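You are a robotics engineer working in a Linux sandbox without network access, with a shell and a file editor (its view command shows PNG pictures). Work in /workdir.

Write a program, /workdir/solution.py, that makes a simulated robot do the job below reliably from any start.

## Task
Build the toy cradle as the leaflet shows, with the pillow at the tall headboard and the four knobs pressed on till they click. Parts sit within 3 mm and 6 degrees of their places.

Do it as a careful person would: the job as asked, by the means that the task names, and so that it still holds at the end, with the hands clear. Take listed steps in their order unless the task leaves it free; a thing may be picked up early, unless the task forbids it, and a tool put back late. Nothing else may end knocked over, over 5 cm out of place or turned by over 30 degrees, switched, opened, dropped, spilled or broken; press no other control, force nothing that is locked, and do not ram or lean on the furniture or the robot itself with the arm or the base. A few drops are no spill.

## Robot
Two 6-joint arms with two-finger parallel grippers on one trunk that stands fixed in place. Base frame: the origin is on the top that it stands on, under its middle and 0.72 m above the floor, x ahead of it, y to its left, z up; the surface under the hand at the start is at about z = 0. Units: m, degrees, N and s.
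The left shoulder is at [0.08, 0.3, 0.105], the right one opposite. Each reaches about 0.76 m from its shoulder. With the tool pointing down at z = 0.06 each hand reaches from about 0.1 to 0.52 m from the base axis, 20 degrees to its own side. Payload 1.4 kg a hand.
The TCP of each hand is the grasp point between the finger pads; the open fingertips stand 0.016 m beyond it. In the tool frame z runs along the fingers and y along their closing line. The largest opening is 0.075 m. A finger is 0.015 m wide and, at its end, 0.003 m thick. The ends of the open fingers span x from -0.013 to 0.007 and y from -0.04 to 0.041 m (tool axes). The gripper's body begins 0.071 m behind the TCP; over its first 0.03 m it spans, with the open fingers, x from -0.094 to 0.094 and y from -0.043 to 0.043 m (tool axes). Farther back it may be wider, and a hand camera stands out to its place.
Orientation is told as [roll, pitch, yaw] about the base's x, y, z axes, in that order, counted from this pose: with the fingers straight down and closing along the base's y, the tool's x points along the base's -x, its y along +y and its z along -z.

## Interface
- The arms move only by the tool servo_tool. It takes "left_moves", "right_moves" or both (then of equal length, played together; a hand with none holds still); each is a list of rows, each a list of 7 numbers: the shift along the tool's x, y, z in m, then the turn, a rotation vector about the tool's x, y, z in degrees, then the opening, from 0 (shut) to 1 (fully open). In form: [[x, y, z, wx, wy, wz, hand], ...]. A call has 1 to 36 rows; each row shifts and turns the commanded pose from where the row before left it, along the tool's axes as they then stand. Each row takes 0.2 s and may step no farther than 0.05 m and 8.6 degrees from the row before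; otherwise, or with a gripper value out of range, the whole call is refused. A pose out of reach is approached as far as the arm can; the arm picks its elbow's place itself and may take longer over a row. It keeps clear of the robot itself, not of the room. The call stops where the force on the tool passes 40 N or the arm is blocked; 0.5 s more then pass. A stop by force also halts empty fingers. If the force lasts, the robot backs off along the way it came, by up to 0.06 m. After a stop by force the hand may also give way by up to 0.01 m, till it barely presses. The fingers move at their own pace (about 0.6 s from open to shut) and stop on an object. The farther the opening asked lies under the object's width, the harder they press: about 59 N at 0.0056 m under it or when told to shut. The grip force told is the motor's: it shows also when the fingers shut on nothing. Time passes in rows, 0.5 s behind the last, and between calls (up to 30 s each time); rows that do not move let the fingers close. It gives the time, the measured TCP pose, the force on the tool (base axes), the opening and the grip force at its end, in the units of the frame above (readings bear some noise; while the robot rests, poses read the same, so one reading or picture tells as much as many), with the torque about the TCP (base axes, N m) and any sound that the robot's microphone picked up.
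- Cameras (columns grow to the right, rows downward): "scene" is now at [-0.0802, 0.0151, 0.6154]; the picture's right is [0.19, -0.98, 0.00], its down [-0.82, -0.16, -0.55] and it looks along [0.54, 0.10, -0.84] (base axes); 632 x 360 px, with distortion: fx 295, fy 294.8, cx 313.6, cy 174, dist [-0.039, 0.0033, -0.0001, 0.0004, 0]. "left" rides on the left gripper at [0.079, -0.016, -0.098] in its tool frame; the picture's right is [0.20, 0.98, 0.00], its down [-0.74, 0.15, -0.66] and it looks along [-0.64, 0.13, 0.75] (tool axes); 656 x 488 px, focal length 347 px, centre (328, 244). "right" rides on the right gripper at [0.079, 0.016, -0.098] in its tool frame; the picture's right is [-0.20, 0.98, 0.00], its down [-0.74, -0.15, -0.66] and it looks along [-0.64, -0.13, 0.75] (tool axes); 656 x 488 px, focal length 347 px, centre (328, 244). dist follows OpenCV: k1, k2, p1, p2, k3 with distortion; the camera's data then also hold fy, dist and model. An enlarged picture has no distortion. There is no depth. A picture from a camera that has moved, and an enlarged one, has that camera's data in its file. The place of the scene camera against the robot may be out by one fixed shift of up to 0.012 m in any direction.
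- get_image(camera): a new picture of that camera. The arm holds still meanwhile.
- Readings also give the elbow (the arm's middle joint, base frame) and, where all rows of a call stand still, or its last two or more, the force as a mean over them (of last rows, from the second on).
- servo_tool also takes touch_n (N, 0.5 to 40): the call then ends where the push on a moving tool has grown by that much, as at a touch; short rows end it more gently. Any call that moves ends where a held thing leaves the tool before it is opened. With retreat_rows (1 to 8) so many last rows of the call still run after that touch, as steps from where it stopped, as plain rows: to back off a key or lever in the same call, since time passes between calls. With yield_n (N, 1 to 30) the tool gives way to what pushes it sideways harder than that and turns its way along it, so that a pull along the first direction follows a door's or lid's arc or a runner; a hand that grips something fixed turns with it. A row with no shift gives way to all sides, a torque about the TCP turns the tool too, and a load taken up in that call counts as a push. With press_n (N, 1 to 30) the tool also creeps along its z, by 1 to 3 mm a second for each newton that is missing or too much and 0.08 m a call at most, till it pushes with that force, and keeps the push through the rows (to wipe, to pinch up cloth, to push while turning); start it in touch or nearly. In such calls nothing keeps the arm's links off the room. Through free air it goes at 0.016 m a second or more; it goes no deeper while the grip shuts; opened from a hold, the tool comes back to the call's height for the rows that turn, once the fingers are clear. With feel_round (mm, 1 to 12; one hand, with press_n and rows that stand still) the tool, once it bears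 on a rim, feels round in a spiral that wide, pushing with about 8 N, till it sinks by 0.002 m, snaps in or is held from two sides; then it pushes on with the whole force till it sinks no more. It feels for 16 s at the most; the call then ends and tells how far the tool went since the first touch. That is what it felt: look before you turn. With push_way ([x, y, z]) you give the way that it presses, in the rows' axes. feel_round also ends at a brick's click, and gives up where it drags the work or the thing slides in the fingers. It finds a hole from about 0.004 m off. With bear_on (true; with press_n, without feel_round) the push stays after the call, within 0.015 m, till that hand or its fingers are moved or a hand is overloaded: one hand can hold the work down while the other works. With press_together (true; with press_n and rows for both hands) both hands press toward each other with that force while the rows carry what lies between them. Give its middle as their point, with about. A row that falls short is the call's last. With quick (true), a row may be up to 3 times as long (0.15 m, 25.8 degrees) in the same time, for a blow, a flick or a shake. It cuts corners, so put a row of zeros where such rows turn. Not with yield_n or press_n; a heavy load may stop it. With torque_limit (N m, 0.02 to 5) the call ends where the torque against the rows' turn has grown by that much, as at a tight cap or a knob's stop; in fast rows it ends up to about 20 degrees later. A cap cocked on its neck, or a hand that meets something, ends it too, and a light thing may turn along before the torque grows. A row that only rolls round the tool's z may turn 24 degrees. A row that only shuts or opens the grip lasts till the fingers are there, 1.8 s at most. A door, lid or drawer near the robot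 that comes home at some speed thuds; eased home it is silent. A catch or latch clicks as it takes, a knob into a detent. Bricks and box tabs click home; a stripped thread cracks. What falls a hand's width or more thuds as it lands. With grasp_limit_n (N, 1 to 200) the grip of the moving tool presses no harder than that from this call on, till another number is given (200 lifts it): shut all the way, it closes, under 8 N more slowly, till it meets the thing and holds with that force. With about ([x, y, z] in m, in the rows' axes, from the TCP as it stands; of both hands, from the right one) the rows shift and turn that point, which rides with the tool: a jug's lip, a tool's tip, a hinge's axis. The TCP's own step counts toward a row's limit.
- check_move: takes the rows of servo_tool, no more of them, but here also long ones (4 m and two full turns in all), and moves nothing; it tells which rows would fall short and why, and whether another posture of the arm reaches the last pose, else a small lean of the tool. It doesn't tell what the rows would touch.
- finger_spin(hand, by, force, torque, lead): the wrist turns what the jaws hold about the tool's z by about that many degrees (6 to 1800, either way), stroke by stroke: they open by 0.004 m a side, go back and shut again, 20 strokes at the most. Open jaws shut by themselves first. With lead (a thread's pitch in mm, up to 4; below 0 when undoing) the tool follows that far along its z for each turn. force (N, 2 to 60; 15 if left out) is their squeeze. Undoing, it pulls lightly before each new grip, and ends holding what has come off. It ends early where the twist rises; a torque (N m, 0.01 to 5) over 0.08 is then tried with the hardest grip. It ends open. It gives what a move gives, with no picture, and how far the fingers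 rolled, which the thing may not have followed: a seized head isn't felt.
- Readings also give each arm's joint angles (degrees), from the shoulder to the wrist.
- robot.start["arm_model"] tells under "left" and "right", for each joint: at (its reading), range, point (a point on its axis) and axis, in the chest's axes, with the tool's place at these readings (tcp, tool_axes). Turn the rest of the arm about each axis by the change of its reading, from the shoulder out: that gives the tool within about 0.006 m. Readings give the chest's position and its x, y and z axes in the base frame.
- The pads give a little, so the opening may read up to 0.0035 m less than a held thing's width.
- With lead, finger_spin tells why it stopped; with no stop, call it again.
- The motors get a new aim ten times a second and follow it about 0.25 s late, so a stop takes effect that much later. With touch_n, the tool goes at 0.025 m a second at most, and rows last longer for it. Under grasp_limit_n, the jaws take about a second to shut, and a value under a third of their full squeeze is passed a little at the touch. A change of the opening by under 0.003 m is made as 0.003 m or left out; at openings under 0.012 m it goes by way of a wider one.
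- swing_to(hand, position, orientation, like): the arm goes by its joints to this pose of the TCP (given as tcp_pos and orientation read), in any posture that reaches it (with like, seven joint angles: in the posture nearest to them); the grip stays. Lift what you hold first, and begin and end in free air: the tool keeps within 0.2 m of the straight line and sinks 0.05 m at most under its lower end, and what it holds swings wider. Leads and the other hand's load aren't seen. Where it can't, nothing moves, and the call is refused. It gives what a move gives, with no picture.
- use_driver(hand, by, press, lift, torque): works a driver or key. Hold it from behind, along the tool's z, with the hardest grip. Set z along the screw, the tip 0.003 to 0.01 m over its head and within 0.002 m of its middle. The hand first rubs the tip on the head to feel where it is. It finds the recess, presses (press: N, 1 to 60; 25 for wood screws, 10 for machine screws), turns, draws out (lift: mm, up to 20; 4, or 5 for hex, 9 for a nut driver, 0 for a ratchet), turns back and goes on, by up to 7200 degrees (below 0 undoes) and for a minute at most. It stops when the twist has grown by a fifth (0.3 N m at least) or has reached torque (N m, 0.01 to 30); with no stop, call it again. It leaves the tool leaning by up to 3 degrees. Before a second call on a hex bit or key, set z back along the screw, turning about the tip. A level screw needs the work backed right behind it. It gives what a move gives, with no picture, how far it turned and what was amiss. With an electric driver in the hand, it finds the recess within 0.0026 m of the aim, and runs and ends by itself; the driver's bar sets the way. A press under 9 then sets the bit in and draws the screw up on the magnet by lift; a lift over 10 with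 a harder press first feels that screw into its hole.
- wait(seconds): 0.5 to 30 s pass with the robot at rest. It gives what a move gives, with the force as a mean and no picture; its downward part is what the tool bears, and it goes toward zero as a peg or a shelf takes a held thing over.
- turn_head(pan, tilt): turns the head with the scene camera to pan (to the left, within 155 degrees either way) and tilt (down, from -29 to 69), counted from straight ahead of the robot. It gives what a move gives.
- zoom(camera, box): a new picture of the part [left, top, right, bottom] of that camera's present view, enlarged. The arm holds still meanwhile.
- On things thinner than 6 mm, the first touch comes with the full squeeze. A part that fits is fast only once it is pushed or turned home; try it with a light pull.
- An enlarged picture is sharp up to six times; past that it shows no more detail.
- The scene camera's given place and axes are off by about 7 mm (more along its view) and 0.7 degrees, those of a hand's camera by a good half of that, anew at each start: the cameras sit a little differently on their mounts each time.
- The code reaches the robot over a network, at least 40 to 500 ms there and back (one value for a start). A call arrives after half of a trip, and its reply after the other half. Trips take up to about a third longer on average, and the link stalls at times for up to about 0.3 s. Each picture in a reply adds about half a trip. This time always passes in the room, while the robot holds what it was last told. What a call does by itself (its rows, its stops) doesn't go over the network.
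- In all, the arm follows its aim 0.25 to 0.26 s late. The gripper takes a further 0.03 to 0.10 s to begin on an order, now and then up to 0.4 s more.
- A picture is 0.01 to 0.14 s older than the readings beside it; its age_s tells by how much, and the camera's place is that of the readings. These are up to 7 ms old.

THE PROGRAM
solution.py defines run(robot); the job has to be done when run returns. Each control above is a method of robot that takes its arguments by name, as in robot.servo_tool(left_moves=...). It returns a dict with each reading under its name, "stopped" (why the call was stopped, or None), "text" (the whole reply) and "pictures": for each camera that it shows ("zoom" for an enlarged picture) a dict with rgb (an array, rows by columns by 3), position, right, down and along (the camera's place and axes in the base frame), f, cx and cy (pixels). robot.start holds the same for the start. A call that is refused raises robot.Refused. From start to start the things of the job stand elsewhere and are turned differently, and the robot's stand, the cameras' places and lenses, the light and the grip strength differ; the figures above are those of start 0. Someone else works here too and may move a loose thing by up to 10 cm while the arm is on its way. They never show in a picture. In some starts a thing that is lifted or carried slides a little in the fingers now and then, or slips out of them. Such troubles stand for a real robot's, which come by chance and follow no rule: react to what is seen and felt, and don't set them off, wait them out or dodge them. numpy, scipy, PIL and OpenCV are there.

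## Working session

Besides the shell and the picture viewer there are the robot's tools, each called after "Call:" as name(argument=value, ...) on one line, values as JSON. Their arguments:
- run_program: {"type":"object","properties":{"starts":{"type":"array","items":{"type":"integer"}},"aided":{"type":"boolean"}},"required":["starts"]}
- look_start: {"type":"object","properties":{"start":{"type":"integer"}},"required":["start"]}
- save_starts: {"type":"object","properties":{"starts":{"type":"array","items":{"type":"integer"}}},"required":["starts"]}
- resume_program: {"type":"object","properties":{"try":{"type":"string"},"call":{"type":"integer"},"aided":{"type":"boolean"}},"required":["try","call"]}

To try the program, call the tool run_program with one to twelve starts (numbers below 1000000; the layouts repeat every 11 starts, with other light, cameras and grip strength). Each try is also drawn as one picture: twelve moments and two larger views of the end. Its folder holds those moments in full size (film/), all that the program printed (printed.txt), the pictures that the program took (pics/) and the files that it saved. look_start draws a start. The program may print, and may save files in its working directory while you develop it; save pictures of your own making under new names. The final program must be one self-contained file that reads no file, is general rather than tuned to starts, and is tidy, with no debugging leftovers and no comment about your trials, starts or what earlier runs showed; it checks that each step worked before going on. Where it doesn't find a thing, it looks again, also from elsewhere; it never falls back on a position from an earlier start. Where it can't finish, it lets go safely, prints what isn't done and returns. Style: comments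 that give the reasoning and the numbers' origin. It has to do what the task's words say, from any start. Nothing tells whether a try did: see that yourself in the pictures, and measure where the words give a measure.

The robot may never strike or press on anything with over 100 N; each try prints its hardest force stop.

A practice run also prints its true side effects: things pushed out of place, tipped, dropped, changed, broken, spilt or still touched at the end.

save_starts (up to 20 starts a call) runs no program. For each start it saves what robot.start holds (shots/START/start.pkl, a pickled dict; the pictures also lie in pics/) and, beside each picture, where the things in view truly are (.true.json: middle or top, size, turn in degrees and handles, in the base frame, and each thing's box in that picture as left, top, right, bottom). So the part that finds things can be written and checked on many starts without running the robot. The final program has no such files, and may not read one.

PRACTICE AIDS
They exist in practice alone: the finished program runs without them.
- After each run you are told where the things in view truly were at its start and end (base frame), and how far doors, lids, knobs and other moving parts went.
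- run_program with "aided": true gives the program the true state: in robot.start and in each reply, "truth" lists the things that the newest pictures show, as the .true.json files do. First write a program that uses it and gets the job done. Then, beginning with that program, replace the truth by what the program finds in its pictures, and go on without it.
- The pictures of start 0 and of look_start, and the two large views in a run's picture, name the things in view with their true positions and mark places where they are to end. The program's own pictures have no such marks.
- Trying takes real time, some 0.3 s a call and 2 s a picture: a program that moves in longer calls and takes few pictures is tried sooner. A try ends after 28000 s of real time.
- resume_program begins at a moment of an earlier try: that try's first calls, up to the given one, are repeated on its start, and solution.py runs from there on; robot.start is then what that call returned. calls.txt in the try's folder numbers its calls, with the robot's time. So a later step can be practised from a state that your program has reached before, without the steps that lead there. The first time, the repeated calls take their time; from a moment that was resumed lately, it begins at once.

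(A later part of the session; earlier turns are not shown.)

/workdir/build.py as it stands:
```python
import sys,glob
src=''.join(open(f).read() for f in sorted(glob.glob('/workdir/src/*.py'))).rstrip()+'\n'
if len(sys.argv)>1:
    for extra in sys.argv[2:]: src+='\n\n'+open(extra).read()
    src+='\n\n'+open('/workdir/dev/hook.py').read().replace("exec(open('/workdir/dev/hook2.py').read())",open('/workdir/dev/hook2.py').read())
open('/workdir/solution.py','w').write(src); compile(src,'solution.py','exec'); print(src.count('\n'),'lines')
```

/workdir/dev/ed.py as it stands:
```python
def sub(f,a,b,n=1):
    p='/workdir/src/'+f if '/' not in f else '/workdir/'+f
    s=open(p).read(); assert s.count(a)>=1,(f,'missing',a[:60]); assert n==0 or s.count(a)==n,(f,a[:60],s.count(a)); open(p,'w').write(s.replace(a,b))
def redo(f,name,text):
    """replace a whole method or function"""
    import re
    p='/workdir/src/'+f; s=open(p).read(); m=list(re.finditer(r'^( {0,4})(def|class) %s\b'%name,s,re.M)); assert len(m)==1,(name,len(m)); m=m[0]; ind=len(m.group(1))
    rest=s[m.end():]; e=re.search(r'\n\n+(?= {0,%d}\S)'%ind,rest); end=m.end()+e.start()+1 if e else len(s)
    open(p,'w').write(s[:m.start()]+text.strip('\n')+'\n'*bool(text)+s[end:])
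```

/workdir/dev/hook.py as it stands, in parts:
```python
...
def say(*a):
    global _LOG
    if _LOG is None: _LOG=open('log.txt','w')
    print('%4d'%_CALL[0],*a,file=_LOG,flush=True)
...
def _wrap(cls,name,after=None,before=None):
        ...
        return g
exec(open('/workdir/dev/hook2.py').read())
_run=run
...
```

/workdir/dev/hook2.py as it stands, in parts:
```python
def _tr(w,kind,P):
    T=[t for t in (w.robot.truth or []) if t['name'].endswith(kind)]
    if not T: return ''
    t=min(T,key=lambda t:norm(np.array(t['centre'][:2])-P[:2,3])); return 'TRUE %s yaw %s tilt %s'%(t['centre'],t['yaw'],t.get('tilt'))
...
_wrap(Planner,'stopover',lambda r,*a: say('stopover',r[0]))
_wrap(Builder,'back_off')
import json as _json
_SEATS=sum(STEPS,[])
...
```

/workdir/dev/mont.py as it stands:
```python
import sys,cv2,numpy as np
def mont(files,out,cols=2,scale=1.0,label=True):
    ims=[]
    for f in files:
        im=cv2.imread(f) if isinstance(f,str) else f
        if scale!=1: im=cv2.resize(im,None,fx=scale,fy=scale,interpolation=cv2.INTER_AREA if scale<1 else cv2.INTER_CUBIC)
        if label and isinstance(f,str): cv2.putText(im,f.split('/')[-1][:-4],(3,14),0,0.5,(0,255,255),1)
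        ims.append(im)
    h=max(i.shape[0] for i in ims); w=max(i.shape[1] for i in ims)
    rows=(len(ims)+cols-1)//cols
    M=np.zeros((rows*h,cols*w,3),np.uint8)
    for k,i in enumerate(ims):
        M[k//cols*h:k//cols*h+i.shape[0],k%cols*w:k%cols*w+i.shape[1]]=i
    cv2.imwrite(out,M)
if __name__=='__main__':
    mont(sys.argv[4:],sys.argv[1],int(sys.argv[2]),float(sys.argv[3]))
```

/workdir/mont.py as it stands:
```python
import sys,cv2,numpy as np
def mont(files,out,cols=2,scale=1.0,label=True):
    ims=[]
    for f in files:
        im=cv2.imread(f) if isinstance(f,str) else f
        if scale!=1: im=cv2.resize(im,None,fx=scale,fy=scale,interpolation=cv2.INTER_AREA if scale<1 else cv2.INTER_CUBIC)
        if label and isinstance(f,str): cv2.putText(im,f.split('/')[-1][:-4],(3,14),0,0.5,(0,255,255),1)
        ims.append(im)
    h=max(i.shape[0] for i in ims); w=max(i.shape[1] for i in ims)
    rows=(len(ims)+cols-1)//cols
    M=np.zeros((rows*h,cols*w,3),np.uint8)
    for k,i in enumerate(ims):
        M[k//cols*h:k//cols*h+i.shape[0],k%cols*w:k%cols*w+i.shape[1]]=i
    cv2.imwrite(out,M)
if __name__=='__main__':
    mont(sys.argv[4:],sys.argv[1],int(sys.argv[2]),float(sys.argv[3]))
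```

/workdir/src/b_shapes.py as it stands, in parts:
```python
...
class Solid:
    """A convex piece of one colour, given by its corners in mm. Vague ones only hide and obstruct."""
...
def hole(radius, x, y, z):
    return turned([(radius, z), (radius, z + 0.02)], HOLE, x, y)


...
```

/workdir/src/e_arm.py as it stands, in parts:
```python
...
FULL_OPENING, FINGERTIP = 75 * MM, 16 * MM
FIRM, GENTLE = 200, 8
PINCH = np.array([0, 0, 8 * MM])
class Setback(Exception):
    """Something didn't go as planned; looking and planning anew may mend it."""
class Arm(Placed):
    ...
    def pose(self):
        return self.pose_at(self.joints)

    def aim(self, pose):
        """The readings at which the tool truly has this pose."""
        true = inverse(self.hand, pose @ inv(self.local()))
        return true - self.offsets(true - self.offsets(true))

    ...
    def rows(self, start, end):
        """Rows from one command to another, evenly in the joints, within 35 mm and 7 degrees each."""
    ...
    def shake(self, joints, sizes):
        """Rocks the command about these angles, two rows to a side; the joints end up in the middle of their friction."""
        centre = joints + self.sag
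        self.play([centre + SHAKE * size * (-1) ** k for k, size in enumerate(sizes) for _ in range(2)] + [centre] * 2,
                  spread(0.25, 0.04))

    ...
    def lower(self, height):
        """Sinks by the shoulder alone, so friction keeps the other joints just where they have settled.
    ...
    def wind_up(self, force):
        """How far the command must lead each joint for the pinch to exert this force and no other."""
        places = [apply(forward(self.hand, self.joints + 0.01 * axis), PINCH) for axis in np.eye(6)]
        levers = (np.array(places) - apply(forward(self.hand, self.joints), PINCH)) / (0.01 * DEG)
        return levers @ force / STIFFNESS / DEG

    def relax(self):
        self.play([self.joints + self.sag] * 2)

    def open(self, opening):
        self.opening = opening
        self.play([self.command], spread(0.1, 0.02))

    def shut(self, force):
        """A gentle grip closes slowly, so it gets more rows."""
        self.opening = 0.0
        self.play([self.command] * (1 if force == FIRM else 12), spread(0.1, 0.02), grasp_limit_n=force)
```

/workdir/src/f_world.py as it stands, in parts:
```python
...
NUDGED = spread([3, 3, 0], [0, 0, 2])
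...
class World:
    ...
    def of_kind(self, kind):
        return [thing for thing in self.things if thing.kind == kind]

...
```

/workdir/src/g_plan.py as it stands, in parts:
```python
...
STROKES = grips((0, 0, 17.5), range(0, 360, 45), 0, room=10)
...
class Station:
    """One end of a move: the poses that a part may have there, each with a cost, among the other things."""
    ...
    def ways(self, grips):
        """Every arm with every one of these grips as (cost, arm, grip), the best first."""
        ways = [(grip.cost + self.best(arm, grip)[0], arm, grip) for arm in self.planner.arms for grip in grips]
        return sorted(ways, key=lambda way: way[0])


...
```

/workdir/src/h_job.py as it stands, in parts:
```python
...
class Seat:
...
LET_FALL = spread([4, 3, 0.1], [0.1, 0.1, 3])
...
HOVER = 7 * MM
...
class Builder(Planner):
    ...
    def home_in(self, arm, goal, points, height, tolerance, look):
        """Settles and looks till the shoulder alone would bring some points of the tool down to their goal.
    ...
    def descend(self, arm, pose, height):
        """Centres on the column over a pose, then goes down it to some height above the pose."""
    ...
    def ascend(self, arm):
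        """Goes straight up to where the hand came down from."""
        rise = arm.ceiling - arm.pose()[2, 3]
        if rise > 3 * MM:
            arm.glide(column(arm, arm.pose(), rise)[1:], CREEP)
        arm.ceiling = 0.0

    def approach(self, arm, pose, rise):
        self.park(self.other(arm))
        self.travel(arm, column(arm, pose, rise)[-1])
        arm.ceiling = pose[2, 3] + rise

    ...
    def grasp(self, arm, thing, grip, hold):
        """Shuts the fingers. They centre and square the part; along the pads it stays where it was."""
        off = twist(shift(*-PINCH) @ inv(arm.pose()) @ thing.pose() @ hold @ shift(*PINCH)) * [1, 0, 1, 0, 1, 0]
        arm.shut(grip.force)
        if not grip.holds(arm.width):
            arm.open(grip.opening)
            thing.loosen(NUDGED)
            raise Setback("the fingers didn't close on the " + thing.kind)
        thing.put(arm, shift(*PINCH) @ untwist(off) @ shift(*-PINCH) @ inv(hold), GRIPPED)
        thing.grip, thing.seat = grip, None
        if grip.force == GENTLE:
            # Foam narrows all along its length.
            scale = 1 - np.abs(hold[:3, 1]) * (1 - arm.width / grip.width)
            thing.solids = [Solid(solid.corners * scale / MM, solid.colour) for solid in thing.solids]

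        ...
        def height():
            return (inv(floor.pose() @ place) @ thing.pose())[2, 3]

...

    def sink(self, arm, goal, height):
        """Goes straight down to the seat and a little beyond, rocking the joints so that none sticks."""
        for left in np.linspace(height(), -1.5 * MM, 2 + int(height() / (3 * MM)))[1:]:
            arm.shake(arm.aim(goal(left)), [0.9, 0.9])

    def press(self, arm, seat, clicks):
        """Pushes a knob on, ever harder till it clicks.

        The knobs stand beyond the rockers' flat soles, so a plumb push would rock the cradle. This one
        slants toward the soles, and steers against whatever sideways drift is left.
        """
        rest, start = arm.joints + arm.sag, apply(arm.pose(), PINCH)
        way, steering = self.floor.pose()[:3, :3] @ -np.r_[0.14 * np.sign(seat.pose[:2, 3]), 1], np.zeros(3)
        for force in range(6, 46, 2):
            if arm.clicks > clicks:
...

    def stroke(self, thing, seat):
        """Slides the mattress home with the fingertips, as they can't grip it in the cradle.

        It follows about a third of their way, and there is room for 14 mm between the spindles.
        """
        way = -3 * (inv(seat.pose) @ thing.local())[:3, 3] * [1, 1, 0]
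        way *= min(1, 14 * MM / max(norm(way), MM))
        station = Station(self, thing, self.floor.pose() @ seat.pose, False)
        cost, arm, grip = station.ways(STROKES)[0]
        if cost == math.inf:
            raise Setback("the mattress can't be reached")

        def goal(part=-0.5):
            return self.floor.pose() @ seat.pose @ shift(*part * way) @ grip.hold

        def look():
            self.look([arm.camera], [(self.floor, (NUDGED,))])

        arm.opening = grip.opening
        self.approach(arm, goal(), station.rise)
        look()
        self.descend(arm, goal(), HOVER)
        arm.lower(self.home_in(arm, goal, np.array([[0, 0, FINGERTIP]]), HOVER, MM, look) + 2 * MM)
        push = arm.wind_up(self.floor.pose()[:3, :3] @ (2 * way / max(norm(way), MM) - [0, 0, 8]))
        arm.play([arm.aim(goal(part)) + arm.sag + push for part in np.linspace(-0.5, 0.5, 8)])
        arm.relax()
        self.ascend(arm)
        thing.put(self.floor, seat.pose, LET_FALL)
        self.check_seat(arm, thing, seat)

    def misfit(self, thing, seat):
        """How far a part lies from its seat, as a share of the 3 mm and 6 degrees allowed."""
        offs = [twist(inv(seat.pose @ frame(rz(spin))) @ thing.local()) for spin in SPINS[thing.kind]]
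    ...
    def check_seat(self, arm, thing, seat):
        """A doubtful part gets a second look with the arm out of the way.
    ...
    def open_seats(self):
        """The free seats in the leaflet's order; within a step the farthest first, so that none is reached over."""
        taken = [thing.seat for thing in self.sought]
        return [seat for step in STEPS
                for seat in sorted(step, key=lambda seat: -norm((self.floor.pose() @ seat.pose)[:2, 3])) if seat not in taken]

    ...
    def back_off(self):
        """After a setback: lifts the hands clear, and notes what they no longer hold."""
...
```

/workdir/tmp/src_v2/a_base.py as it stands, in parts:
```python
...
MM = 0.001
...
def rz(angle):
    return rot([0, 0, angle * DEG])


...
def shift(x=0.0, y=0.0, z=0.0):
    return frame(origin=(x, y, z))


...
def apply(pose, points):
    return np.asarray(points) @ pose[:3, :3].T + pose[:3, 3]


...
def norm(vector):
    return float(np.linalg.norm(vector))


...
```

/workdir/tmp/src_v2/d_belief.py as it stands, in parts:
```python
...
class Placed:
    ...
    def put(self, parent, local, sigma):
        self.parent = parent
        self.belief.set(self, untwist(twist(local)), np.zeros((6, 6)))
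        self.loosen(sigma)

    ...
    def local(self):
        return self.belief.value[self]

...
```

View /workdir/tmp/m.png

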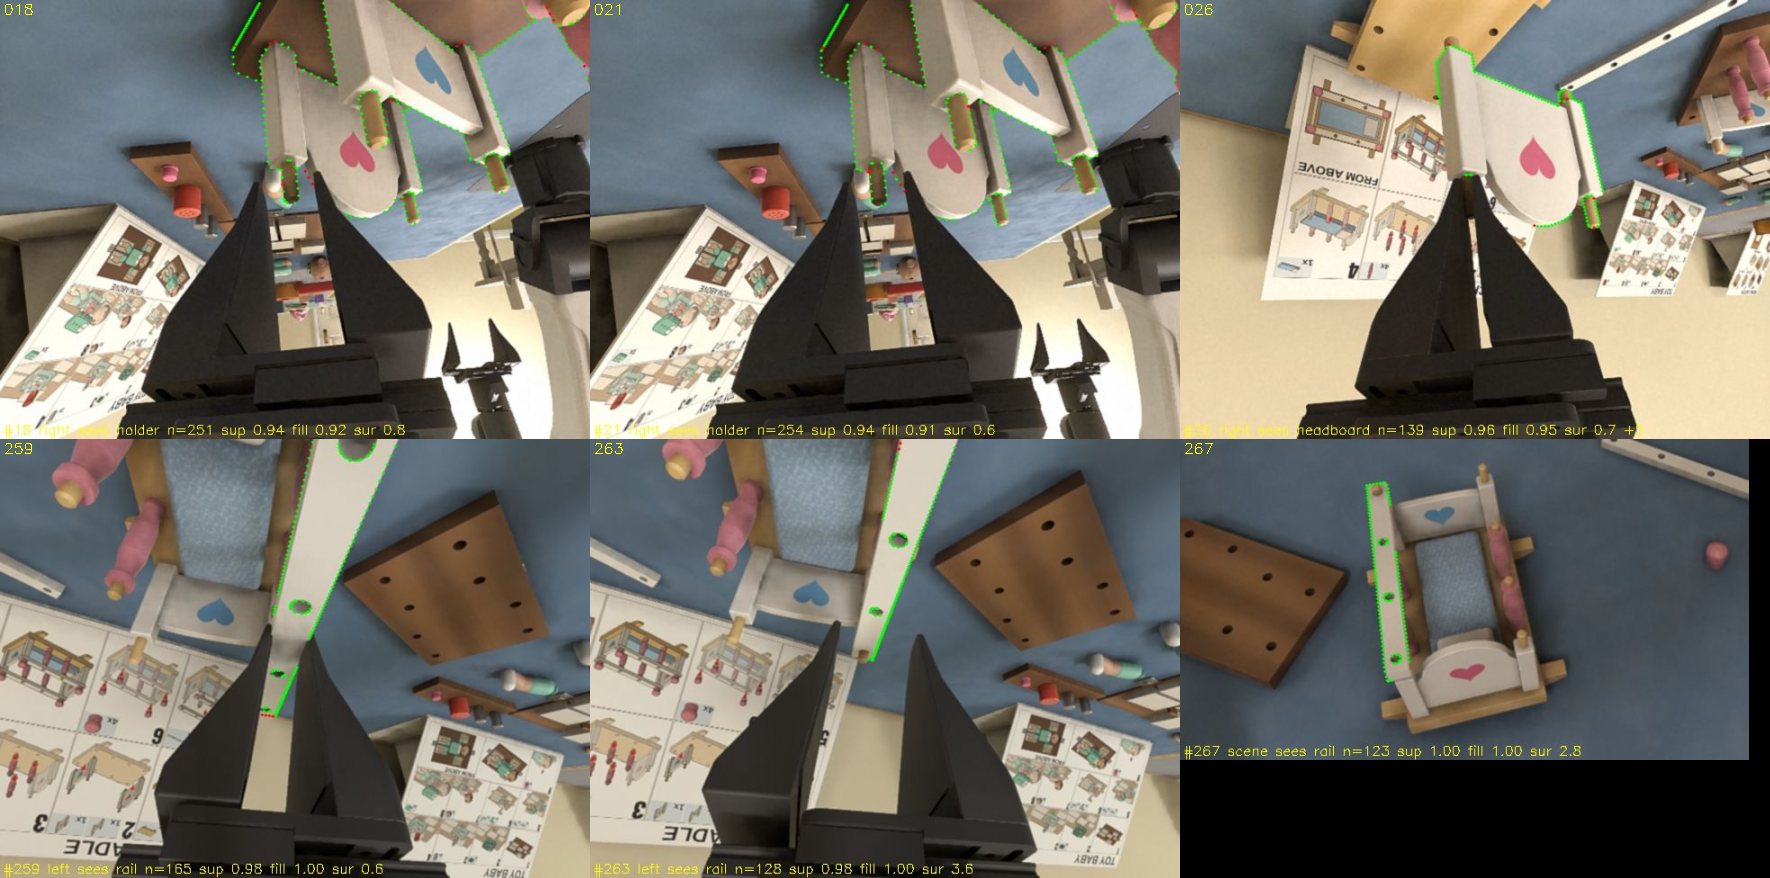

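```bash
cd /workdir && python3 - <<'E'
exec(open('dev/ed.py').read())
sub('h_job.py','''            # Foam narrows all along its length.
            scale = 1 - np.abs(hold[:3, 1]) * (1 - arm.width / grip.width)
            thing.solids = [Solid(solid.corners * scale / MM, solid.colour) for solid in thing.solids]''','''            # The whole foam shrinks along the closing line, toward the fingers.
            scale, pinch = 1 - np.abs(hold[:3, 1]) * (1 - arm.width / grip.width), apply(hold, PINCH)
            thing.solids = [Solid((pinch + (solid.corners - pinch) * scale) / MM, solid.colour) for solid in thing.solids]''')
sub('e_arm.py',"(1 if force == FIRM else 12)","(4 if force == FIRM else 12)")
sub('e_arm.py','"""A gentle grip closes slowly, so it gets more rows."""','"""The gripper may start 0.5 s late, and a gentle grip closes slowly, so the rows wait for it."""')
redo('h_job.py','stroke','''
    def stroke(self, thing, seat):
        """Slides the mattress home under the fingertips, as they can't grip it in the cradle."""
        way = self.floor.pose()[:3, :3] @ ((seat.pose - thing.local())[:3, 3] * [1, 1, 0])
        station = Station(self, thing, self.floor.pose() @ seat.pose, False)
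        cost, arm, grip = station.ways(STROKES)[0]
        if cost == math.inf:
            raise Setback("the mattress can't be reached")

        def goal():
            return shift(*-way / 2) @ self.floor.pose() @ seat.pose @ grip.hold

        def look():
            self.look([arm.camera], [(self.floor, (NUDGED,))])

        arm.opening = grip.opening
        self.approach(arm, goal(), station.rise)
        look()
        self.descend(arm, goal(), HOVER)
        arm.lower(self.home_in(arm, goal, np.array([[0, 0, FINGERTIP]]), HOVER, MM, look) + 2 * MM)
        rest, end, force = arm.joints, apply(arm.pose(), PINCH) + way, np.array([0, 0, -PRESS[0]])
        for _ in range(12):
            arm.shake(rest + arm.wind_up(force), [0.8, 0.8])
            left = (end - apply(arm.pose(), PINCH)) * [1, 1, 0]
            if left @ way < 0.3 * MM * norm(way):
                break
            force = force + 0.2 / MM * left
        arm.relax()
        self.ascend(arm)
        thing.put(self.floor, seat.pose, LET_FALL)
        self.check_seat(arm, thing, seat)
''')
redo('h_job.py','sink','''
    def sink(self, arm, goal, height):
        """Goes straight down to the seat and a little beyond, rocking the joints so that none sticks.

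        A rail may hang on the peg of a leaning spindle; small shifts to all sides then let it find the hole.
        """
        for left in np.linspace(height(), -1.5 * MM, 2 + int(height() / (3 * MM)))[1:]:
            arm.shake(arm.aim(goal(left)), [0.9, 0.9])
        for turn in range(0, 540, 90):
            if height() < 2.5 * MM:
                return
            arm.shake(arm.aim(shift(*rz(turn) @ [3 * MM, 0, 0]) @ goal(-1.5 * MM)), [1.2, 1.2])
        raise Setback("the part sticks above its seat")
''')
s=open('dev/hook2.py').read()
s=s.replace("_wrap(Builder,'back_off')","_wrap(Builder,'back_off')\n_wrap(Arm,'shut',lambda r,a,f: say('    shut w %.1f'%(a.width*1000)))")
open('dev/hook2.py','w').write(s)
E
ls runs/026_start20/state | sort -n | tail -9 | tr '\n' ' '; cat > dev/x_stroke.py <<'E'
PRESS=[4.0]
def RESUME(w):
    t=w.of_kind('mattress')[0]; seat=w.open_seats()[0]
    for p,(x,y) in ((4,(0,0)),(2,(3,0)),(7,(-1,0)),(4,(2,-3)),(4,(0,0))):
        PRESS[0]=p; s=Seat('mattress',x,y,36); say('NOTE press',p,'from',t.local()[:3,3]*1000,'to',x,y)
        try: w.stroke(t,s)
        except Setback: w.back_off()
        t.seat=None; say('NOTE now',t.local()[:3,3]*1000,_tr(w,'mattress',t.pose()),_tr(w,'floor',t.pose()))
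E

```

```text
218.pkl 264.pkl 291.pkl 307.pkl 335.pkl 355.pkl 373.pkl 394.pkl 417.pkl 
```

```bash
cd /workdir && for f in runs/026_start1[456]/log.txt; do awk '/ FIT /{k=$3} /sink h/{printf "%s:%s ",substr(k,1,1),$4}END{print ""}' $f; done; echo "026_start20 335" > dev/resume.txt; python3 build.py dev dev/x_stroke.py
```

```text
h:0.7 f:0.1 s:-0.3 s:0.3 s:-0.4 s:-0.2 r:7.5 r:1.9 r:1.2 k:0.9 k:1.0 k:1.5 k:0.4 
h:-0.2 f:-0.1 s:-0.2 s:-0.0 s:-0.3 s:0.3 r:-0.2 r:0.7 k:0.3 k:1.1 k:1.5 k:0.8 
h:-0.1 f:-0.4 s:-0.0 s:0.3 s:-0.1 s:0.2 r:-0.2 r:0.4 k:1.6 k:0.9 k:1.5 k:1.6 
1879 lines
```

Call:
resume_program(try="026_start20", call=335, aided=true)

```text
start 20: the program ran to its end; ended at 1268 s after 122 calls; force stops 0; side effects: none; picture: runs/027_start20/film.png
truly, at the start (base frame, m): cradle floor middle [0.334, 0.077, 0.018], turned 171.0 degrees; headboard middle [0.305, 0.368, 0.054], turned -86.0 degrees; footboard middle [0.308, 0.318, 0.053], turned -86.0 degrees; spindle middle [0.281, 0.266, 0.048], turned -86.0 degrees; spindle middle [0.341, 0.27, 0.048], turned -86.0 degrees; spindle middle [0.285, 0.22, 0.048], turned -86.0 degrees; spindle middle [0.344, 0.224, 0.048], turned -86.0 degrees; cradle mattress middle [0.602, -0.307, 0.013], turned -98.0 degrees; cradle rail middle [0.203, -0.214, 0.005], turned 72.0 degrees; cradle rail middle [0.368, -0.158, 0.005], turned -90.0 degrees; cradle knob middle [0.422, -0.211, 0.012], turned -32.0 degrees; cradle knob middle [0.513, -0.22, 0.012], turned 172.0 degrees; cradle knob middle [0.331, -0.364, 0.012], turned 137.0 degrees; cradle knob middle [0.399, -0.312, 0.012], turned 42.0 degrees; peg holder middle [0.309, 0.297, 0.008], turned -86.0 degrees; soother middle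 [0.438, 0.44, 0.015], turned -90.0 degrees
truly, at the end (base frame, m): cradle floor middle [0.333, 0.077, 0.018], turned 171.0 degrees; headboard middle [0.25, 0.09, 0.074], turned 171.0 degrees; footboard middle [0.416, 0.065, 0.073], turned 171.0 degrees; spindle middle [0.368, 0.118, 0.068], turned -114.0 degrees; spindle middle [0.354, 0.028, 0.068], turned -143.0 degrees; spindle middle [0.313, 0.126, 0.068], turned -99.0 degrees; spindle middle [0.299, 0.037, 0.068], turned -128.0 degrees; cradle mattress middle [0.333, 0.077, 0.049], turned -9.0 degrees; cradle rail middle [0.203, -0.214, 0.005], turned 72.0 degrees; cradle rail middle [0.368, -0.158, 0.005], turned -90.0 degrees; cradle knob middle [0.422, -0.211, 0.012], turned -32.0 degrees; cradle knob middle [0.513, -0.22, 0.012], turned 172.0 degrees; cradle knob middle [0.331, -0.364, 0.012], turned 137.0 degrees; cradle knob middle [0.399, -0.312, 0.012], turned 42.0 degrees; right doll leg middle [0.27, 0.505, 0.016], turned -90.0 degrees; left doll leg middle [0.346, 0.505, 0.016], turned -90.0 degrees
```

```bash
cd /workdir && rm dev/resume.txt; grep "NOTE\|press\|CRASH\|!!\|>>" runs/027*/log.txt | cut -c1-170
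```

```text
 335 NOTE press 4 from [-4.49  3.34 35.99] to 0 0
 357     press [ 0  0 -4] pinch [329.89  82.78  59.2 ] F [0.1 0.2 0.7]
 358     press [-0.92  0.78 -4.  ] pinch [330.48  82.8   57.49] F [-1.9  0.8  1. ]
 359     press [-1.46  1.35 -4.  ] pinch [328.63  83.81  58.19] F [ 0.4 -1.3  1.1]
 360     press [-1.68  1.41 -4.  ] pinch [326.96  86.41  58.08] F [ 0.5 -1.6  1.7]
 367 !! check_seat Setback the mattress doesn't sit right 
 369 NOTE now [-4.45  2.51 35.97] TRUE [0.337, 0.074, 0.049] yaw -9.0 tilt 0 TRUE [0.333, 0.077, 0.018] yaw 171.0 tilt 0
 369 NOTE press 2 from [-4.45  2.51 35.97] to 3 0
 381     press [ 0  0 -2] pinch [329.03  83.82  59.55] F [-0.7  1.1  1.8]
 382     press [-1.58  0.58 -2.  ] pinch [329.88  84.42  58.74] F [ 0.8 -1.4  2.1]
 383     press [-2.21  0.86 -2.  ] pinch [325.15  85.88  59.28] F [ 1.6 -1.   1.7]
 390 !! check_seat Setback the mattress doesn't sit right 
 392 NOTE now [-1.65  1.32 35.99] TRUE [0.334, 0.076, 0.049] yaw -9.0 tilt 0 TRUE [0.333, 0.077, 0.018] yaw 171.0 tilt 0
 392 NOTE press 7 from [-1.65  1.32 35.99] to -1 0
 404     press [ 0  0 -7] pinch [330.04  83.63  59.45] F [-1.7  1.8  1. ]
 405     press [-0.23  0.18 -7.  ] pinch [330.71  84.11  57.17] F [0.6 0.8 1.8]
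 406     press [-0.35  0.39 -7.  ] pinch [330.21  84.    56.89] F [-0.1 -0.2  1.6]
 407     press [-0.54  0.57 -7.  ] pinch [330.5   84.09  56.07] F [1.1 0.2 5.7]
 408     press [-0.52  0.77 -7.  ] pinch [329.49  84.    56.01] F [-0.6  0.6  2.4]
 415 NOTE now [-1.6   1.37 35.99] TRUE [0.334, 0.076, 0.049] yaw -9.0 tilt 0 TRUE [0.333, 0.077, 0.018] yaw 171.0 tilt 0
 415 NOTE press 4 from [-1.6   1.37 35.99] to 2 -3
 426     press [ 0  0 -4] pinch [327.94  84.4   59.55] F [-1.1  1.3  0.8]
 427     press [-0.69  0.92 -4.  ] pinch [328.43  84.62  59.06] F [-1.2  0.3  1.7]
 428     press [-1.07  1.49 -4.  ] pinch [326.83  86.35  59.1 ] F [ 1.5 -1.3  1.6]
 429     press [-1.26  1.64 -4.  ] pinch [325.92  88.44  59.41] F [ 0.4 -0.1  1.9]
 436 !! check_seat Setback the mattress doesn't sit right 
 438 NOTE now [ 0.88  0.21 35.87] TRUE [0.332, 0.077, 0.049] yaw -9.0 tilt 0 TRUE [0.333, 0.077, 0.018] yaw 171.0 tilt 0
 438 NOTE press 4 from [ 0.88  0.21 35.87] to 0 0
 448     press [ 0  0 -4] pinch [328.67  83.85  59.52] F [-0.4  0.8  0.5]
 449     press [ 0.16  0.03 -4.  ] pinch [328.77  83.77  58.63] F [ 0.5 -0.1  2.3]
 450     press [ 0.27  0.04 -4.  ] pinch [329.06  83.88  57.79] F [-0.8 -0.1  1.8]
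 457 NOTE now [ 0.84  0.24 35.87] TRUE [0.333, 0.077, 0.049] yaw -9.0 tilt 0 TRUE [0.333, 0.077, 0.018] yaw 171.0 tilt 0
```

```bash
cd /workdir && ls dev/resume.txt 2>&1 | tail -1; python3 - <<'E'
exec(open('dev/ed.py').read())
sub('h_job.py','''        """Slides the mattress home under the fingertips, as they can't grip it in the cradle."""
        way = self.floor.pose()[:3, :3] @ ((seat.pose - thing.local())[:3, 3] * [1, 1, 0])
''','''        """Slides the mattress home under the fingertips, as they can't grip it in the cradle.

        They press lightly, so that the cradle stays put, and go 3 mm farther, as the foam springs back by that.
        """
        way = self.floor.pose()[:3, :3] @ ((seat.pose - thing.local())[:3, 3] * [1, 1, 0])
        way *= min(norm(way) + 3 * MM, 12 * MM) / max(norm(way), MM)
''')
sub('h_job.py',"np.array([0, 0, -PRESS[0]])","np.array([0, 0, -3.0])")
sub('h_job.py','''        for turn in range(0, 540, 90):
            if height() < 2.5 * MM:
                return
            arm.shake(arm.aim(shift(*rz(turn) @ [3 * MM, 0, 0]) @ goal(-1.5 * MM)), [1.2, 1.2])
        raise Setback("the part sticks above its seat")
''','''        for turn in range(0, 360, 90):
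            if height() > 3 * MM:
                arm.shake(arm.aim(shift(*rz(turn) @ [3 * MM, 0, 0]) @ goal(-1.5 * MM)), [1.2, 1.2, 1.0, 1.0])
        if height() > 4 * MM:
            raise Setback("a part sticks above its seat")
''')
E
python3 build.py dev; cp -r src tmp/src_v3
```

```text
ls: cannot access 'dev/resume.txt': No such file or directory
1873 lines
```

Call:
run_program(starts=[31,17,18,19,21], aided=true)

```text
start 31: the program ran to its end; ended at 1701 s after 624 calls; force stops 0; side effects: none; picture: runs/028_start31/film.png
truly, at the start (base frame, m): cradle floor middle [0.334, 0.077, 0.018], turned 171.0 degrees; headboard middle [0.305, 0.368, 0.054], turned -86.0 degrees; footboard middle [0.308, 0.318, 0.053], turned -86.0 degrees; spindle middle [0.281, 0.266, 0.048], turned -86.0 degrees; spindle middle [0.341, 0.27, 0.048], turned -86.0 degrees; spindle middle [0.285, 0.22, 0.048], turned -86.0 degrees; spindle middle [0.344, 0.224, 0.048], turned -86.0 degrees; cradle mattress middle [0.602, -0.307, 0.013], turned -98.0 degrees; cradle rail middle [0.203, -0.214, 0.005], turned 72.0 degrees; cradle rail middle [0.368, -0.158, 0.005], turned -90.0 degrees; cradle knob middle [0.422, -0.211, 0.012], turned -32.0 degrees; cradle knob middle [0.513, -0.22, 0.012], turned 172.0 degrees; cradle knob middle [0.331, -0.364, 0.012], turned 137.0 degrees; cradle knob middle [0.399, -0.312, 0.012], turned 42.0 degrees; peg holder middle [0.309, 0.297, 0.008], turned -86.0 degrees; soother middle [0.438, 0.44, 0.015], turned -90.0 degrees
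truly, at the end (base frame, m): cradle floor middle [0.334, 0.077, 0.018], turned 171.0 degrees; headboard middle [0.251, 0.09, 0.074], turned 171.0 degrees; footboard middle [0.417, 0.064, 0.073], turned 171.0 degrees; spindle middle [0.368, 0.117, 0.068], turned -114.0 degrees; spindle middle [0.354, 0.029, 0.068], turned -144.0 degrees; spindle middle [0.313, 0.126, 0.068], turned -99.0 degrees; spindle middle [0.299, 0.037, 0.068], turned -129.0 degrees; cradle mattress middle [0.334, 0.077, 0.049], turned -9.0 degrees; cradle rail middle [0.341, 0.121, 0.107], turned 171.0 degrees; cradle rail middle [0.327, 0.033, 0.107], turned -9.0 degrees; cradle knob middle [0.424, 0.109, 0.124], turned 5.0 degrees; cradle knob middle [0.244, 0.045, 0.124], turned -135.0 degrees; cradle knob middle [0.258, 0.134, 0.124], turned -140.0 degrees; cradle knob middle [0.41, 0.02, 0.124], turned 79.0 degrees; right doll leg middle [0.27, 0.505, 0.016], turned -90.0 degrees; left doll leg middle [0.346, 0.505, 0.016], turned -90.0 degrees

start 17: the program ran to its end; ended at 1820 s after 700 calls; force stops 0; side effects: none; picture: runs/028_start17/film.png
truly, at the start (base frame, m): cradle floor middle [0.308, 0.108, 0.018], turned -90.0 degrees; headboard middle [0.311, 0.393, 0.054], turned -118.0 degrees; footboard middle [0.287, 0.349, 0.053], turned -118.0 degrees; spindle middle [0.237, 0.319, 0.048], turned -118.0 degrees; spindle middle [0.291, 0.291, 0.048], turned -118.0 degrees; spindle middle [0.216, 0.278, 0.048], turned -118.0 degrees; spindle middle [0.269, 0.25, 0.048], turned -118.0 degrees; cradle mattress middle [0.522, -0.249, 0.013], turned -92.0 degrees; cradle rail middle [0.432, 0.037, 0.005], turned 78.0 degrees; cradle rail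 middle [0.161, -0.013, 0.005], turned -113.0 degrees; cradle knob middle [0.234, -0.12, 0.012], turned -142.0 degrees; cradle knob middle [0.363, -0.12, 0.012], turned 3.0 degrees; cradle knob middle [0.35, -0.246, 0.012], turned -61.0 degrees; cradle knob middle [0.169, -0.261, 0.012], turned -28.0 degrees; peg holder middle [0.278, 0.33, 0.008], turned -118.0 degrees; soother middle [0.388, 0.49, 0.015], turned -90.0 degrees
truly, at the end (base frame, m): cradle floor middle [0.308, 0.108, 0.018], turned -90.0 degrees; headboard middle [0.309, 0.192, 0.074], turned -91.0 degrees; footboard middle [0.307, 0.025, 0.073], turned -91.0 degrees; spindle middle [0.263, 0.137, 0.068], turned -165.0 degrees; spindle middle [0.353, 0.136, 0.068], turned -135.0 degrees; spindle middle [0.263, 0.081, 0.068], turned -91.0 degrees; spindle middle [0.353, 0.08, 0.068], turned -136.0 degrees; cradle mattress middle [0.308, 0.107, 0.049], turned -91.0 degrees; cradle rail middle [0.263, 0.109, 0.107], turned 90.0 degrees; cradle rail middle [0.353, 0.108, 0.107], turned -90.0 degrees; cradle knob middle [0.354, 0.192, 0.124], turned -99.0 degrees; cradle knob middle [0.264, 0.193, 0.124], turned 2.0 degrees; cradle knob middle [0.352, 0.024, 0.124], turned -33.0 degrees; cradle knob middle [0.262, 0.025, 0.124], turned -163.0 degrees; right doll leg middle [0.22, 0.555, 0.016], turned -90.0 degrees; left doll leg middle [0.296, 0.555, 0.016], turned -90.0 degrees

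start 18: the program ran to its end; ended at 1904 s after 1244 calls; force stops 0; side effects: none; picture: runs/028_start18/film.png
truly, at the start (base frame, m): cradle floor middle [0.287, -0.144, 0.018], turned 137.0 degrees; headboard middle [0.258, 0.171, 0.054], turned -87.0 degrees; footboard middle [0.261, 0.122, 0.053], turned -87.0 degrees; spindle middle [0.234, 0.07, 0.048], turned -87.0 degrees; spindle middle [0.294, 0.073, 0.048], turned -87.0 degrees; spindle middle [0.237, 0.024, 0.048], turned -87.0 degrees; spindle middle [0.297, 0.027, 0.048], turned -87.0 degrees; cradle mattress middle [0.495, -0.482, 0.013], turned -172.0 degrees; cradle rail middle [0.233, -0.375, 0.005], turned -102.0 degrees; cradle rail middle [0.319, -0.396, 0.005], turned -89.0 degrees; cradle knob middle [0.378, -0.304, 0.012], turned 34.0 degrees; cradle knob middle [0.4, -0.378, 0.012], turned 128.0 degrees; cradle knob middle [0.149, -0.445, 0.012], turned -116.0 degrees; cradle knob middle [0.245, -0.554, 0.012], turned 78.0 degrees; voice drum middle [0.438, 0.285, 0.025], turned -90.0 degrees; steel weight middle [0.438, 0.33, 0.025], turned -90.0 degrees
truly, at the end (base frame, m): cradle floor middle [0.287, -0.144, 0.018], turned 137.0 degrees; headboard middle [0.225, -0.087, 0.074], turned 136.0 degrees; footboard middle [0.347, -0.202, 0.073], turned -43.0 degrees; spindle middle [0.337, -0.131, 0.068], turned -118.0 degrees; spindle middle [0.297, -0.092, 0.068], turned -103.0 degrees; spindle middle [0.276, -0.196, 0.068], turned -103.0 degrees; spindle middle [0.236, -0.157, 0.068], turned -73.0 degrees; cradle mattress middle [0.495, -0.482, 0.013], turned -172.0 degrees; cradle rail middle [0.233, -0.375, 0.005], turned -102.0 degrees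; cradle rail middle [0.319, -0.396, 0.005], turned -89.0 degrees; cradle knob middle [0.378, -0.304, 0.012], turned 34.0 degrees; cradle knob middle [0.4, -0.378, 0.012], turned 128.0 degrees; cradle knob middle [0.149, -0.445, 0.012], turned -116.0 degrees; cradle knob middle [0.245, -0.554, 0.012], turned 78.0 degrees; doll head middle [0.278, 0.725, 0.03], turned -90.0 degrees; doll back middle [0.278, 0.825, 0.012], turned -90.0 degrees

start 19: the program ran to its end; ended at 1714 s after 637 calls; force stops 0; side effects: none; picture: runs/028_start19/film.png
truly, at the start (base frame, m): cradle floor middle [0.34, 0.11, 0.018], turned 92.0 degrees; headboard middle [0.335, 0.409, 0.054], turned -86.0 degrees; footboard middle [0.339, 0.359, 0.053], turned -86.0 degrees; spindle middle [0.312, 0.307, 0.048], turned -86.0 degrees; spindle middle [0.372, 0.311, 0.048], turned -86.0 degrees; spindle middle [0.315, 0.261, 0.048], turned -86.0 degrees; spindle middle [0.375, 0.265, 0.048], turned -86.0 degrees; cradle mattress middle [0.407, -0.217, 0.013], turned 118.0 degrees; cradle rail middle [0.116, 0.15, 0.005], turned 76.0 degrees; cradle rail middle [0.109, -0.07, 0.005], turned -83.0 degrees; cradle knob middle [0.171, -0.059, 0.012], turned 35.0 degrees; cradle knob middle [0.227, -0.192, 0.012], turned 55.0 degrees; cradle knob middle [0.295, -0.304, 0.012], turned 11.0 degrees; cradle knob middle [0.449, -0.331, 0.012], turned 127.0 degrees; peg holder middle [0.34, 0.338, 0.008], turned -86.0 degrees; soother middle [0.388, 0.49, 0.015], turned -90.0 degrees
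truly, at the end (base frame, m): cradle floor middle [0.34, 0.11, 0.018], turned 92.0 degrees; headboard middle [0.336, 0.194, 0.074], turned -88.0 degrees; footboard middle [0.344, 0.027, 0.073], turned -88.0 degrees; spindle middle [0.296, 0.08, 0.068], turned -133.0 degrees; spindle middle [0.386, 0.084, 0.068], turned -118.0 degrees; spindle middle [0.383, 0.14, 0.068], turned -103.0 degrees; spindle middle [0.294, 0.136, 0.068], turned -117.0 degrees; cradle mattress middle [0.34, 0.109, 0.049], turned -88.0 degrees; cradle rail middle [0.295, 0.108, 0.107], turned 93.0 degrees; cradle rail middle [0.385, 0.112, 0.107], turned -88.0 degrees; cradle knob middle [0.381, 0.196, 0.124], turned 99.0 degrees; cradle knob middle [0.291, 0.193, 0.124], turned 103.0 degrees; cradle knob middle [0.389, 0.028, 0.124], turned 57.0 degrees; cradle knob middle [0.299, 0.025, 0.124], turned 176.0 degrees; right doll leg middle [0.22, 0.555, 0.016], turned -90.0 degrees; left doll leg middle [0.296, 0.555, 0.016], turned -90.0 degrees

start 21: the program ran to its end; ended at 2356 s after 931 calls; force stops 0; side effects: none; picture: runs/028_start21/film.png
truly, at the start (base frame, m): cradle floor middle [0.201, 0.088, 0.018], turned -14.0 degrees; footboard middle [0.246, 0.376, 0.053], turned -68.0 degrees; spindle middle [0.237, 0.318, 0.048], turned -68.0 degrees; spindle middle [0.293, 0.341, 0.048], turned -68.0 degrees; spindle middle [0.255, 0.275, 0.048], turned -68.0 degrees; spindle middle [0.31, 0.298, 0.048], turned -68.0 degrees; cradle mattress middle [0.426, -0.136, 0.013], turned 94.0 degrees; cradle rail middle [0.228, -0.149, 0.005], turned -16.0 degrees; cradle rail middle [0.216, -0.061, 0.005], turned -16.0 degrees; cradle knob middle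 [0.421, 0.003, 0.012], turned -118.0 degrees; cradle knob middle [0.234, -0.219, 0.012], turned 11.0 degrees; cradle knob middle [0.458, -0.276, 0.012], turned -149.0 degrees; cradle knob middle [0.302, -0.326, 0.012], turned -142.0 degrees; peg holder middle [0.254, 0.356, 0.008], turned -68.0 degrees; soother middle [0.388, 0.49, 0.015], turned -90.0 degrees; parts holder middle [0.388, 0.555, 0.006], turned -90.0 degrees
truly, at the end (base frame, m): cradle floor middle [0.201, 0.087, 0.018], turned -13.0 degrees; headboard middle [0.119, 0.106, 0.074], turned 167.0 degrees; footboard middle [0.283, 0.069, 0.073], turned 167.0 degrees; spindle middle [0.163, 0.05, 0.068], turned 168.0 degrees; spindle middle [0.238, 0.124, 0.068], turned -118.0 degrees; spindle middle [0.184, 0.137, 0.068], turned -118.0 degrees; spindle middle [0.218, 0.037, 0.068], turned -133.0 degrees; cradle mattress middle [0.2, 0.087, 0.049], turned -13.0 degrees; cradle rail middle [0.19, 0.043, 0.107], turned -13.0 degrees; cradle rail middle [0.211, 0.131, 0.107], turned -13.0 degrees; cradle knob middle [0.293, 0.112, 0.124], turned -100.0 degrees; cradle knob middle [0.109, 0.062, 0.124], turned 104.0 degrees; cradle knob middle [0.273, 0.025, 0.124], turned -76.0 degrees; cradle knob middle [0.129, 0.15, 0.124], turned -48.0 degrees; right doll leg middle [0.22, 0.555, 0.016], turned -90.0 degrees; left doll leg middle [0.296, 0.555, 0.016], turned -90.0 degrees
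```

```bash
cd /workdir && ./sm 028
```

```text
== 028_start17 hfssssmrrkkkk worst misfit 0.52 snaps 4 ['700 END clock 1820.0 cpu 68']
    229 >> servo_tool None ['left hand out of reach, approached as far as the arm can: row 1 (row 1: joint 4 at its end (1 is at the shoulder); short by 0.005 m and 1.0 degr < PICK spindle left cost
    277 !! home_in Setback the mattress isn't where it was  < PICK mattress right cost
    308 !! fit_in Setback the mattress has slid in the fingers  < FIT mattress [ 0.
    344 !! check_seat Setback the mattress doesn't sit right  < FIT mattress [ 0.
== 028_start18 hfssss worst misfit 0.17 snaps 0 ['1244 END clock 1903.4 cpu 297']
    17 seek mattress False (463.0 -516.0 0.0 yaw 90.0 lean 0.0) < 
    31 seek mattress False (424.0 -501.0 0.0 yaw 36.0 lean 0.0) < 
    38 seek mattress False (229.0 -573.0 0.0 yaw 174.0 lean 0.0) < 
    47 seek mattress False (421.0 -489.0 0.0 yaw 18.0 lean 0.0) < 
    54 seek mattress False (280.0 423.0 0.0 yaw 36.0 lean 0.0) < 
    63 seek mattress False (-14.0 105.0 0.0 yaw 180.0 lean 0.0) < 
    70 seek mattress False (184.0 -555.0 0.0 yaw 144.0 lean 0.0) < 
    79 seek mattress False (415.0 -504.0 0.0 yaw 36.0 lean 0.0) < 
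    86 seek mattress False (319.0 453.0 0.0 yaw 0.0 lean 0.0) < 
    95 seek mattress False (55.0 135.0 0.0 yaw -150.0 lean 0.0) < 
    102 seek mattress False (142.0 24.0 0.0 yaw -120.0 lean 0.0) < 
    111 seek mattress False (409.0 -504.0 0.0 yaw 36.0 lean 0.0) < 
    118 seek mattress False (160.0 -6.0 0.0 yaw -90.0 lean 0.0) < 
== 028_start19 hfssssmrrkkkk worst misfit 0.34 snaps 4 ['637 END clock 1714.0 cpu 54']
    313 !! check_seat Setback the mattress doesn't sit right  < FIT mattress [ 0.
== 028_start21 hfssssmrrkkkk worst misfit 0.44 snaps 4 ['931 END clock 2356.0 cpu 86']
    20 !! pick Setback the headboard has moved  < PICK headboard left cost
    44 !! fit_in Setback the cradle has moved  < FIT headboard [84. 0.
    152 !! home_in Setback the spindle has slid in the fingers  < FIT spindle [-28. -45.
    390 >> servo_tool stopped in row 9 (left hand): the held thing left the tool; the commanded pose is now the measured one ['stopped in row 9 (left hand): the held thing l < PICK rail left cost
    390 !! pick Setback stopped in row 9 (left hand): the held thing left the tool; the commanded pose is now the measured one  < PICK rail left cost
    443 !! sink Setback a part sticks above its seat  < FIT rail [ 0.
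    548 !! fit_in Setback the rail didn't find its seat  < FIT rail [ 0.
    599 !! fit_in Setback the rail didn't find its seat  < FIT rail [ 0.
    650 !! fit_in Setback the rail didn't find its seat  < FIT rail [ 0.
    733 !! pick Setback the knob isn't where it was  < PICK knob right cost
== 028_start31 hfssssmrrkkkk worst misfit 0.27 snaps 4 ['624 END clock 1700.6 cpu 59']
    283 SETDOWN mattress (262.0 -39.0 0.0 yaw 150.0 lean 0.0) < SETDOWN mattress (262.0 -39.0
```

```bash
cd /workdir; grep -n "seek mattress" -B8 runs/028_start18/log.txt | head -9 | cut -c1-210; N=$(grep "sees mattress" runs/028_start18/log.txt | head -1 | sed 's/.*#\([0-9]*\) .*/\1/'); python3 mont.py tmp/m.png 2 1 runs/028_start18/fits/$(printf %03d $N).jpg $(ls runs/028_start18/pics/*zoom.png | head -1)
```

```text
15-  11 seek holder True (274.5 109.4 -0.0 yaw 93.8 lean 0.0)
16-  11 guess [('0.53', '(505.0 -468.0 0.0 yaw -174.0 lean 0.0)'), ('0.52', '(454.0 -477.0 0.0 yaw 12.0 lean 0.0)'), ('0.48', '(442.0 -426.0 0.0 yaw -66.0 lean 0.0)'), ('0.48', '(538.0 -468.0 0.0 yaw 180.0 lean
17-  12       #8 scene sees mattress n=257 sup 0.11 fill 0.91 sur 1.2 [ 8.38  4.94 -0.03  0.   -0.01 -4.27]
18-  13       #9 scene sees mattress n=234 sup 0.39 fill 1.00 sur 2.6 [18.06 -4.47 -0.95  0.12 -0.   -3.99]
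19-  14       #10 scene sees mattress n=250 sup 0.06 fill 0.93 sur 2.3 [-18.13   7.    -0.03   0.     0.    -5.43]
20-  15       #11 scene sees mattress n=246 sup 0.08 fill 0.82 sur 0.5 [ 4.36  2.32 -0.08 -0.01 -0.    0.73]
21-  16       #12 scene sees mattress n=229 sup 0.05 fill 0.97 sur 1.8 [10.2  -2.94 -0.01  0.   -0.    7.07]
22-  17       #13 scene sees mattress n=266 sup 0.23 fill 0.98 sur 2.1 [ -7.24 -10.79   0.04   0.01   0.     8.03]
23:  17 seek mattress False (463.0 -516.0 0.0 yaw 90.0 lean 0.0)
```

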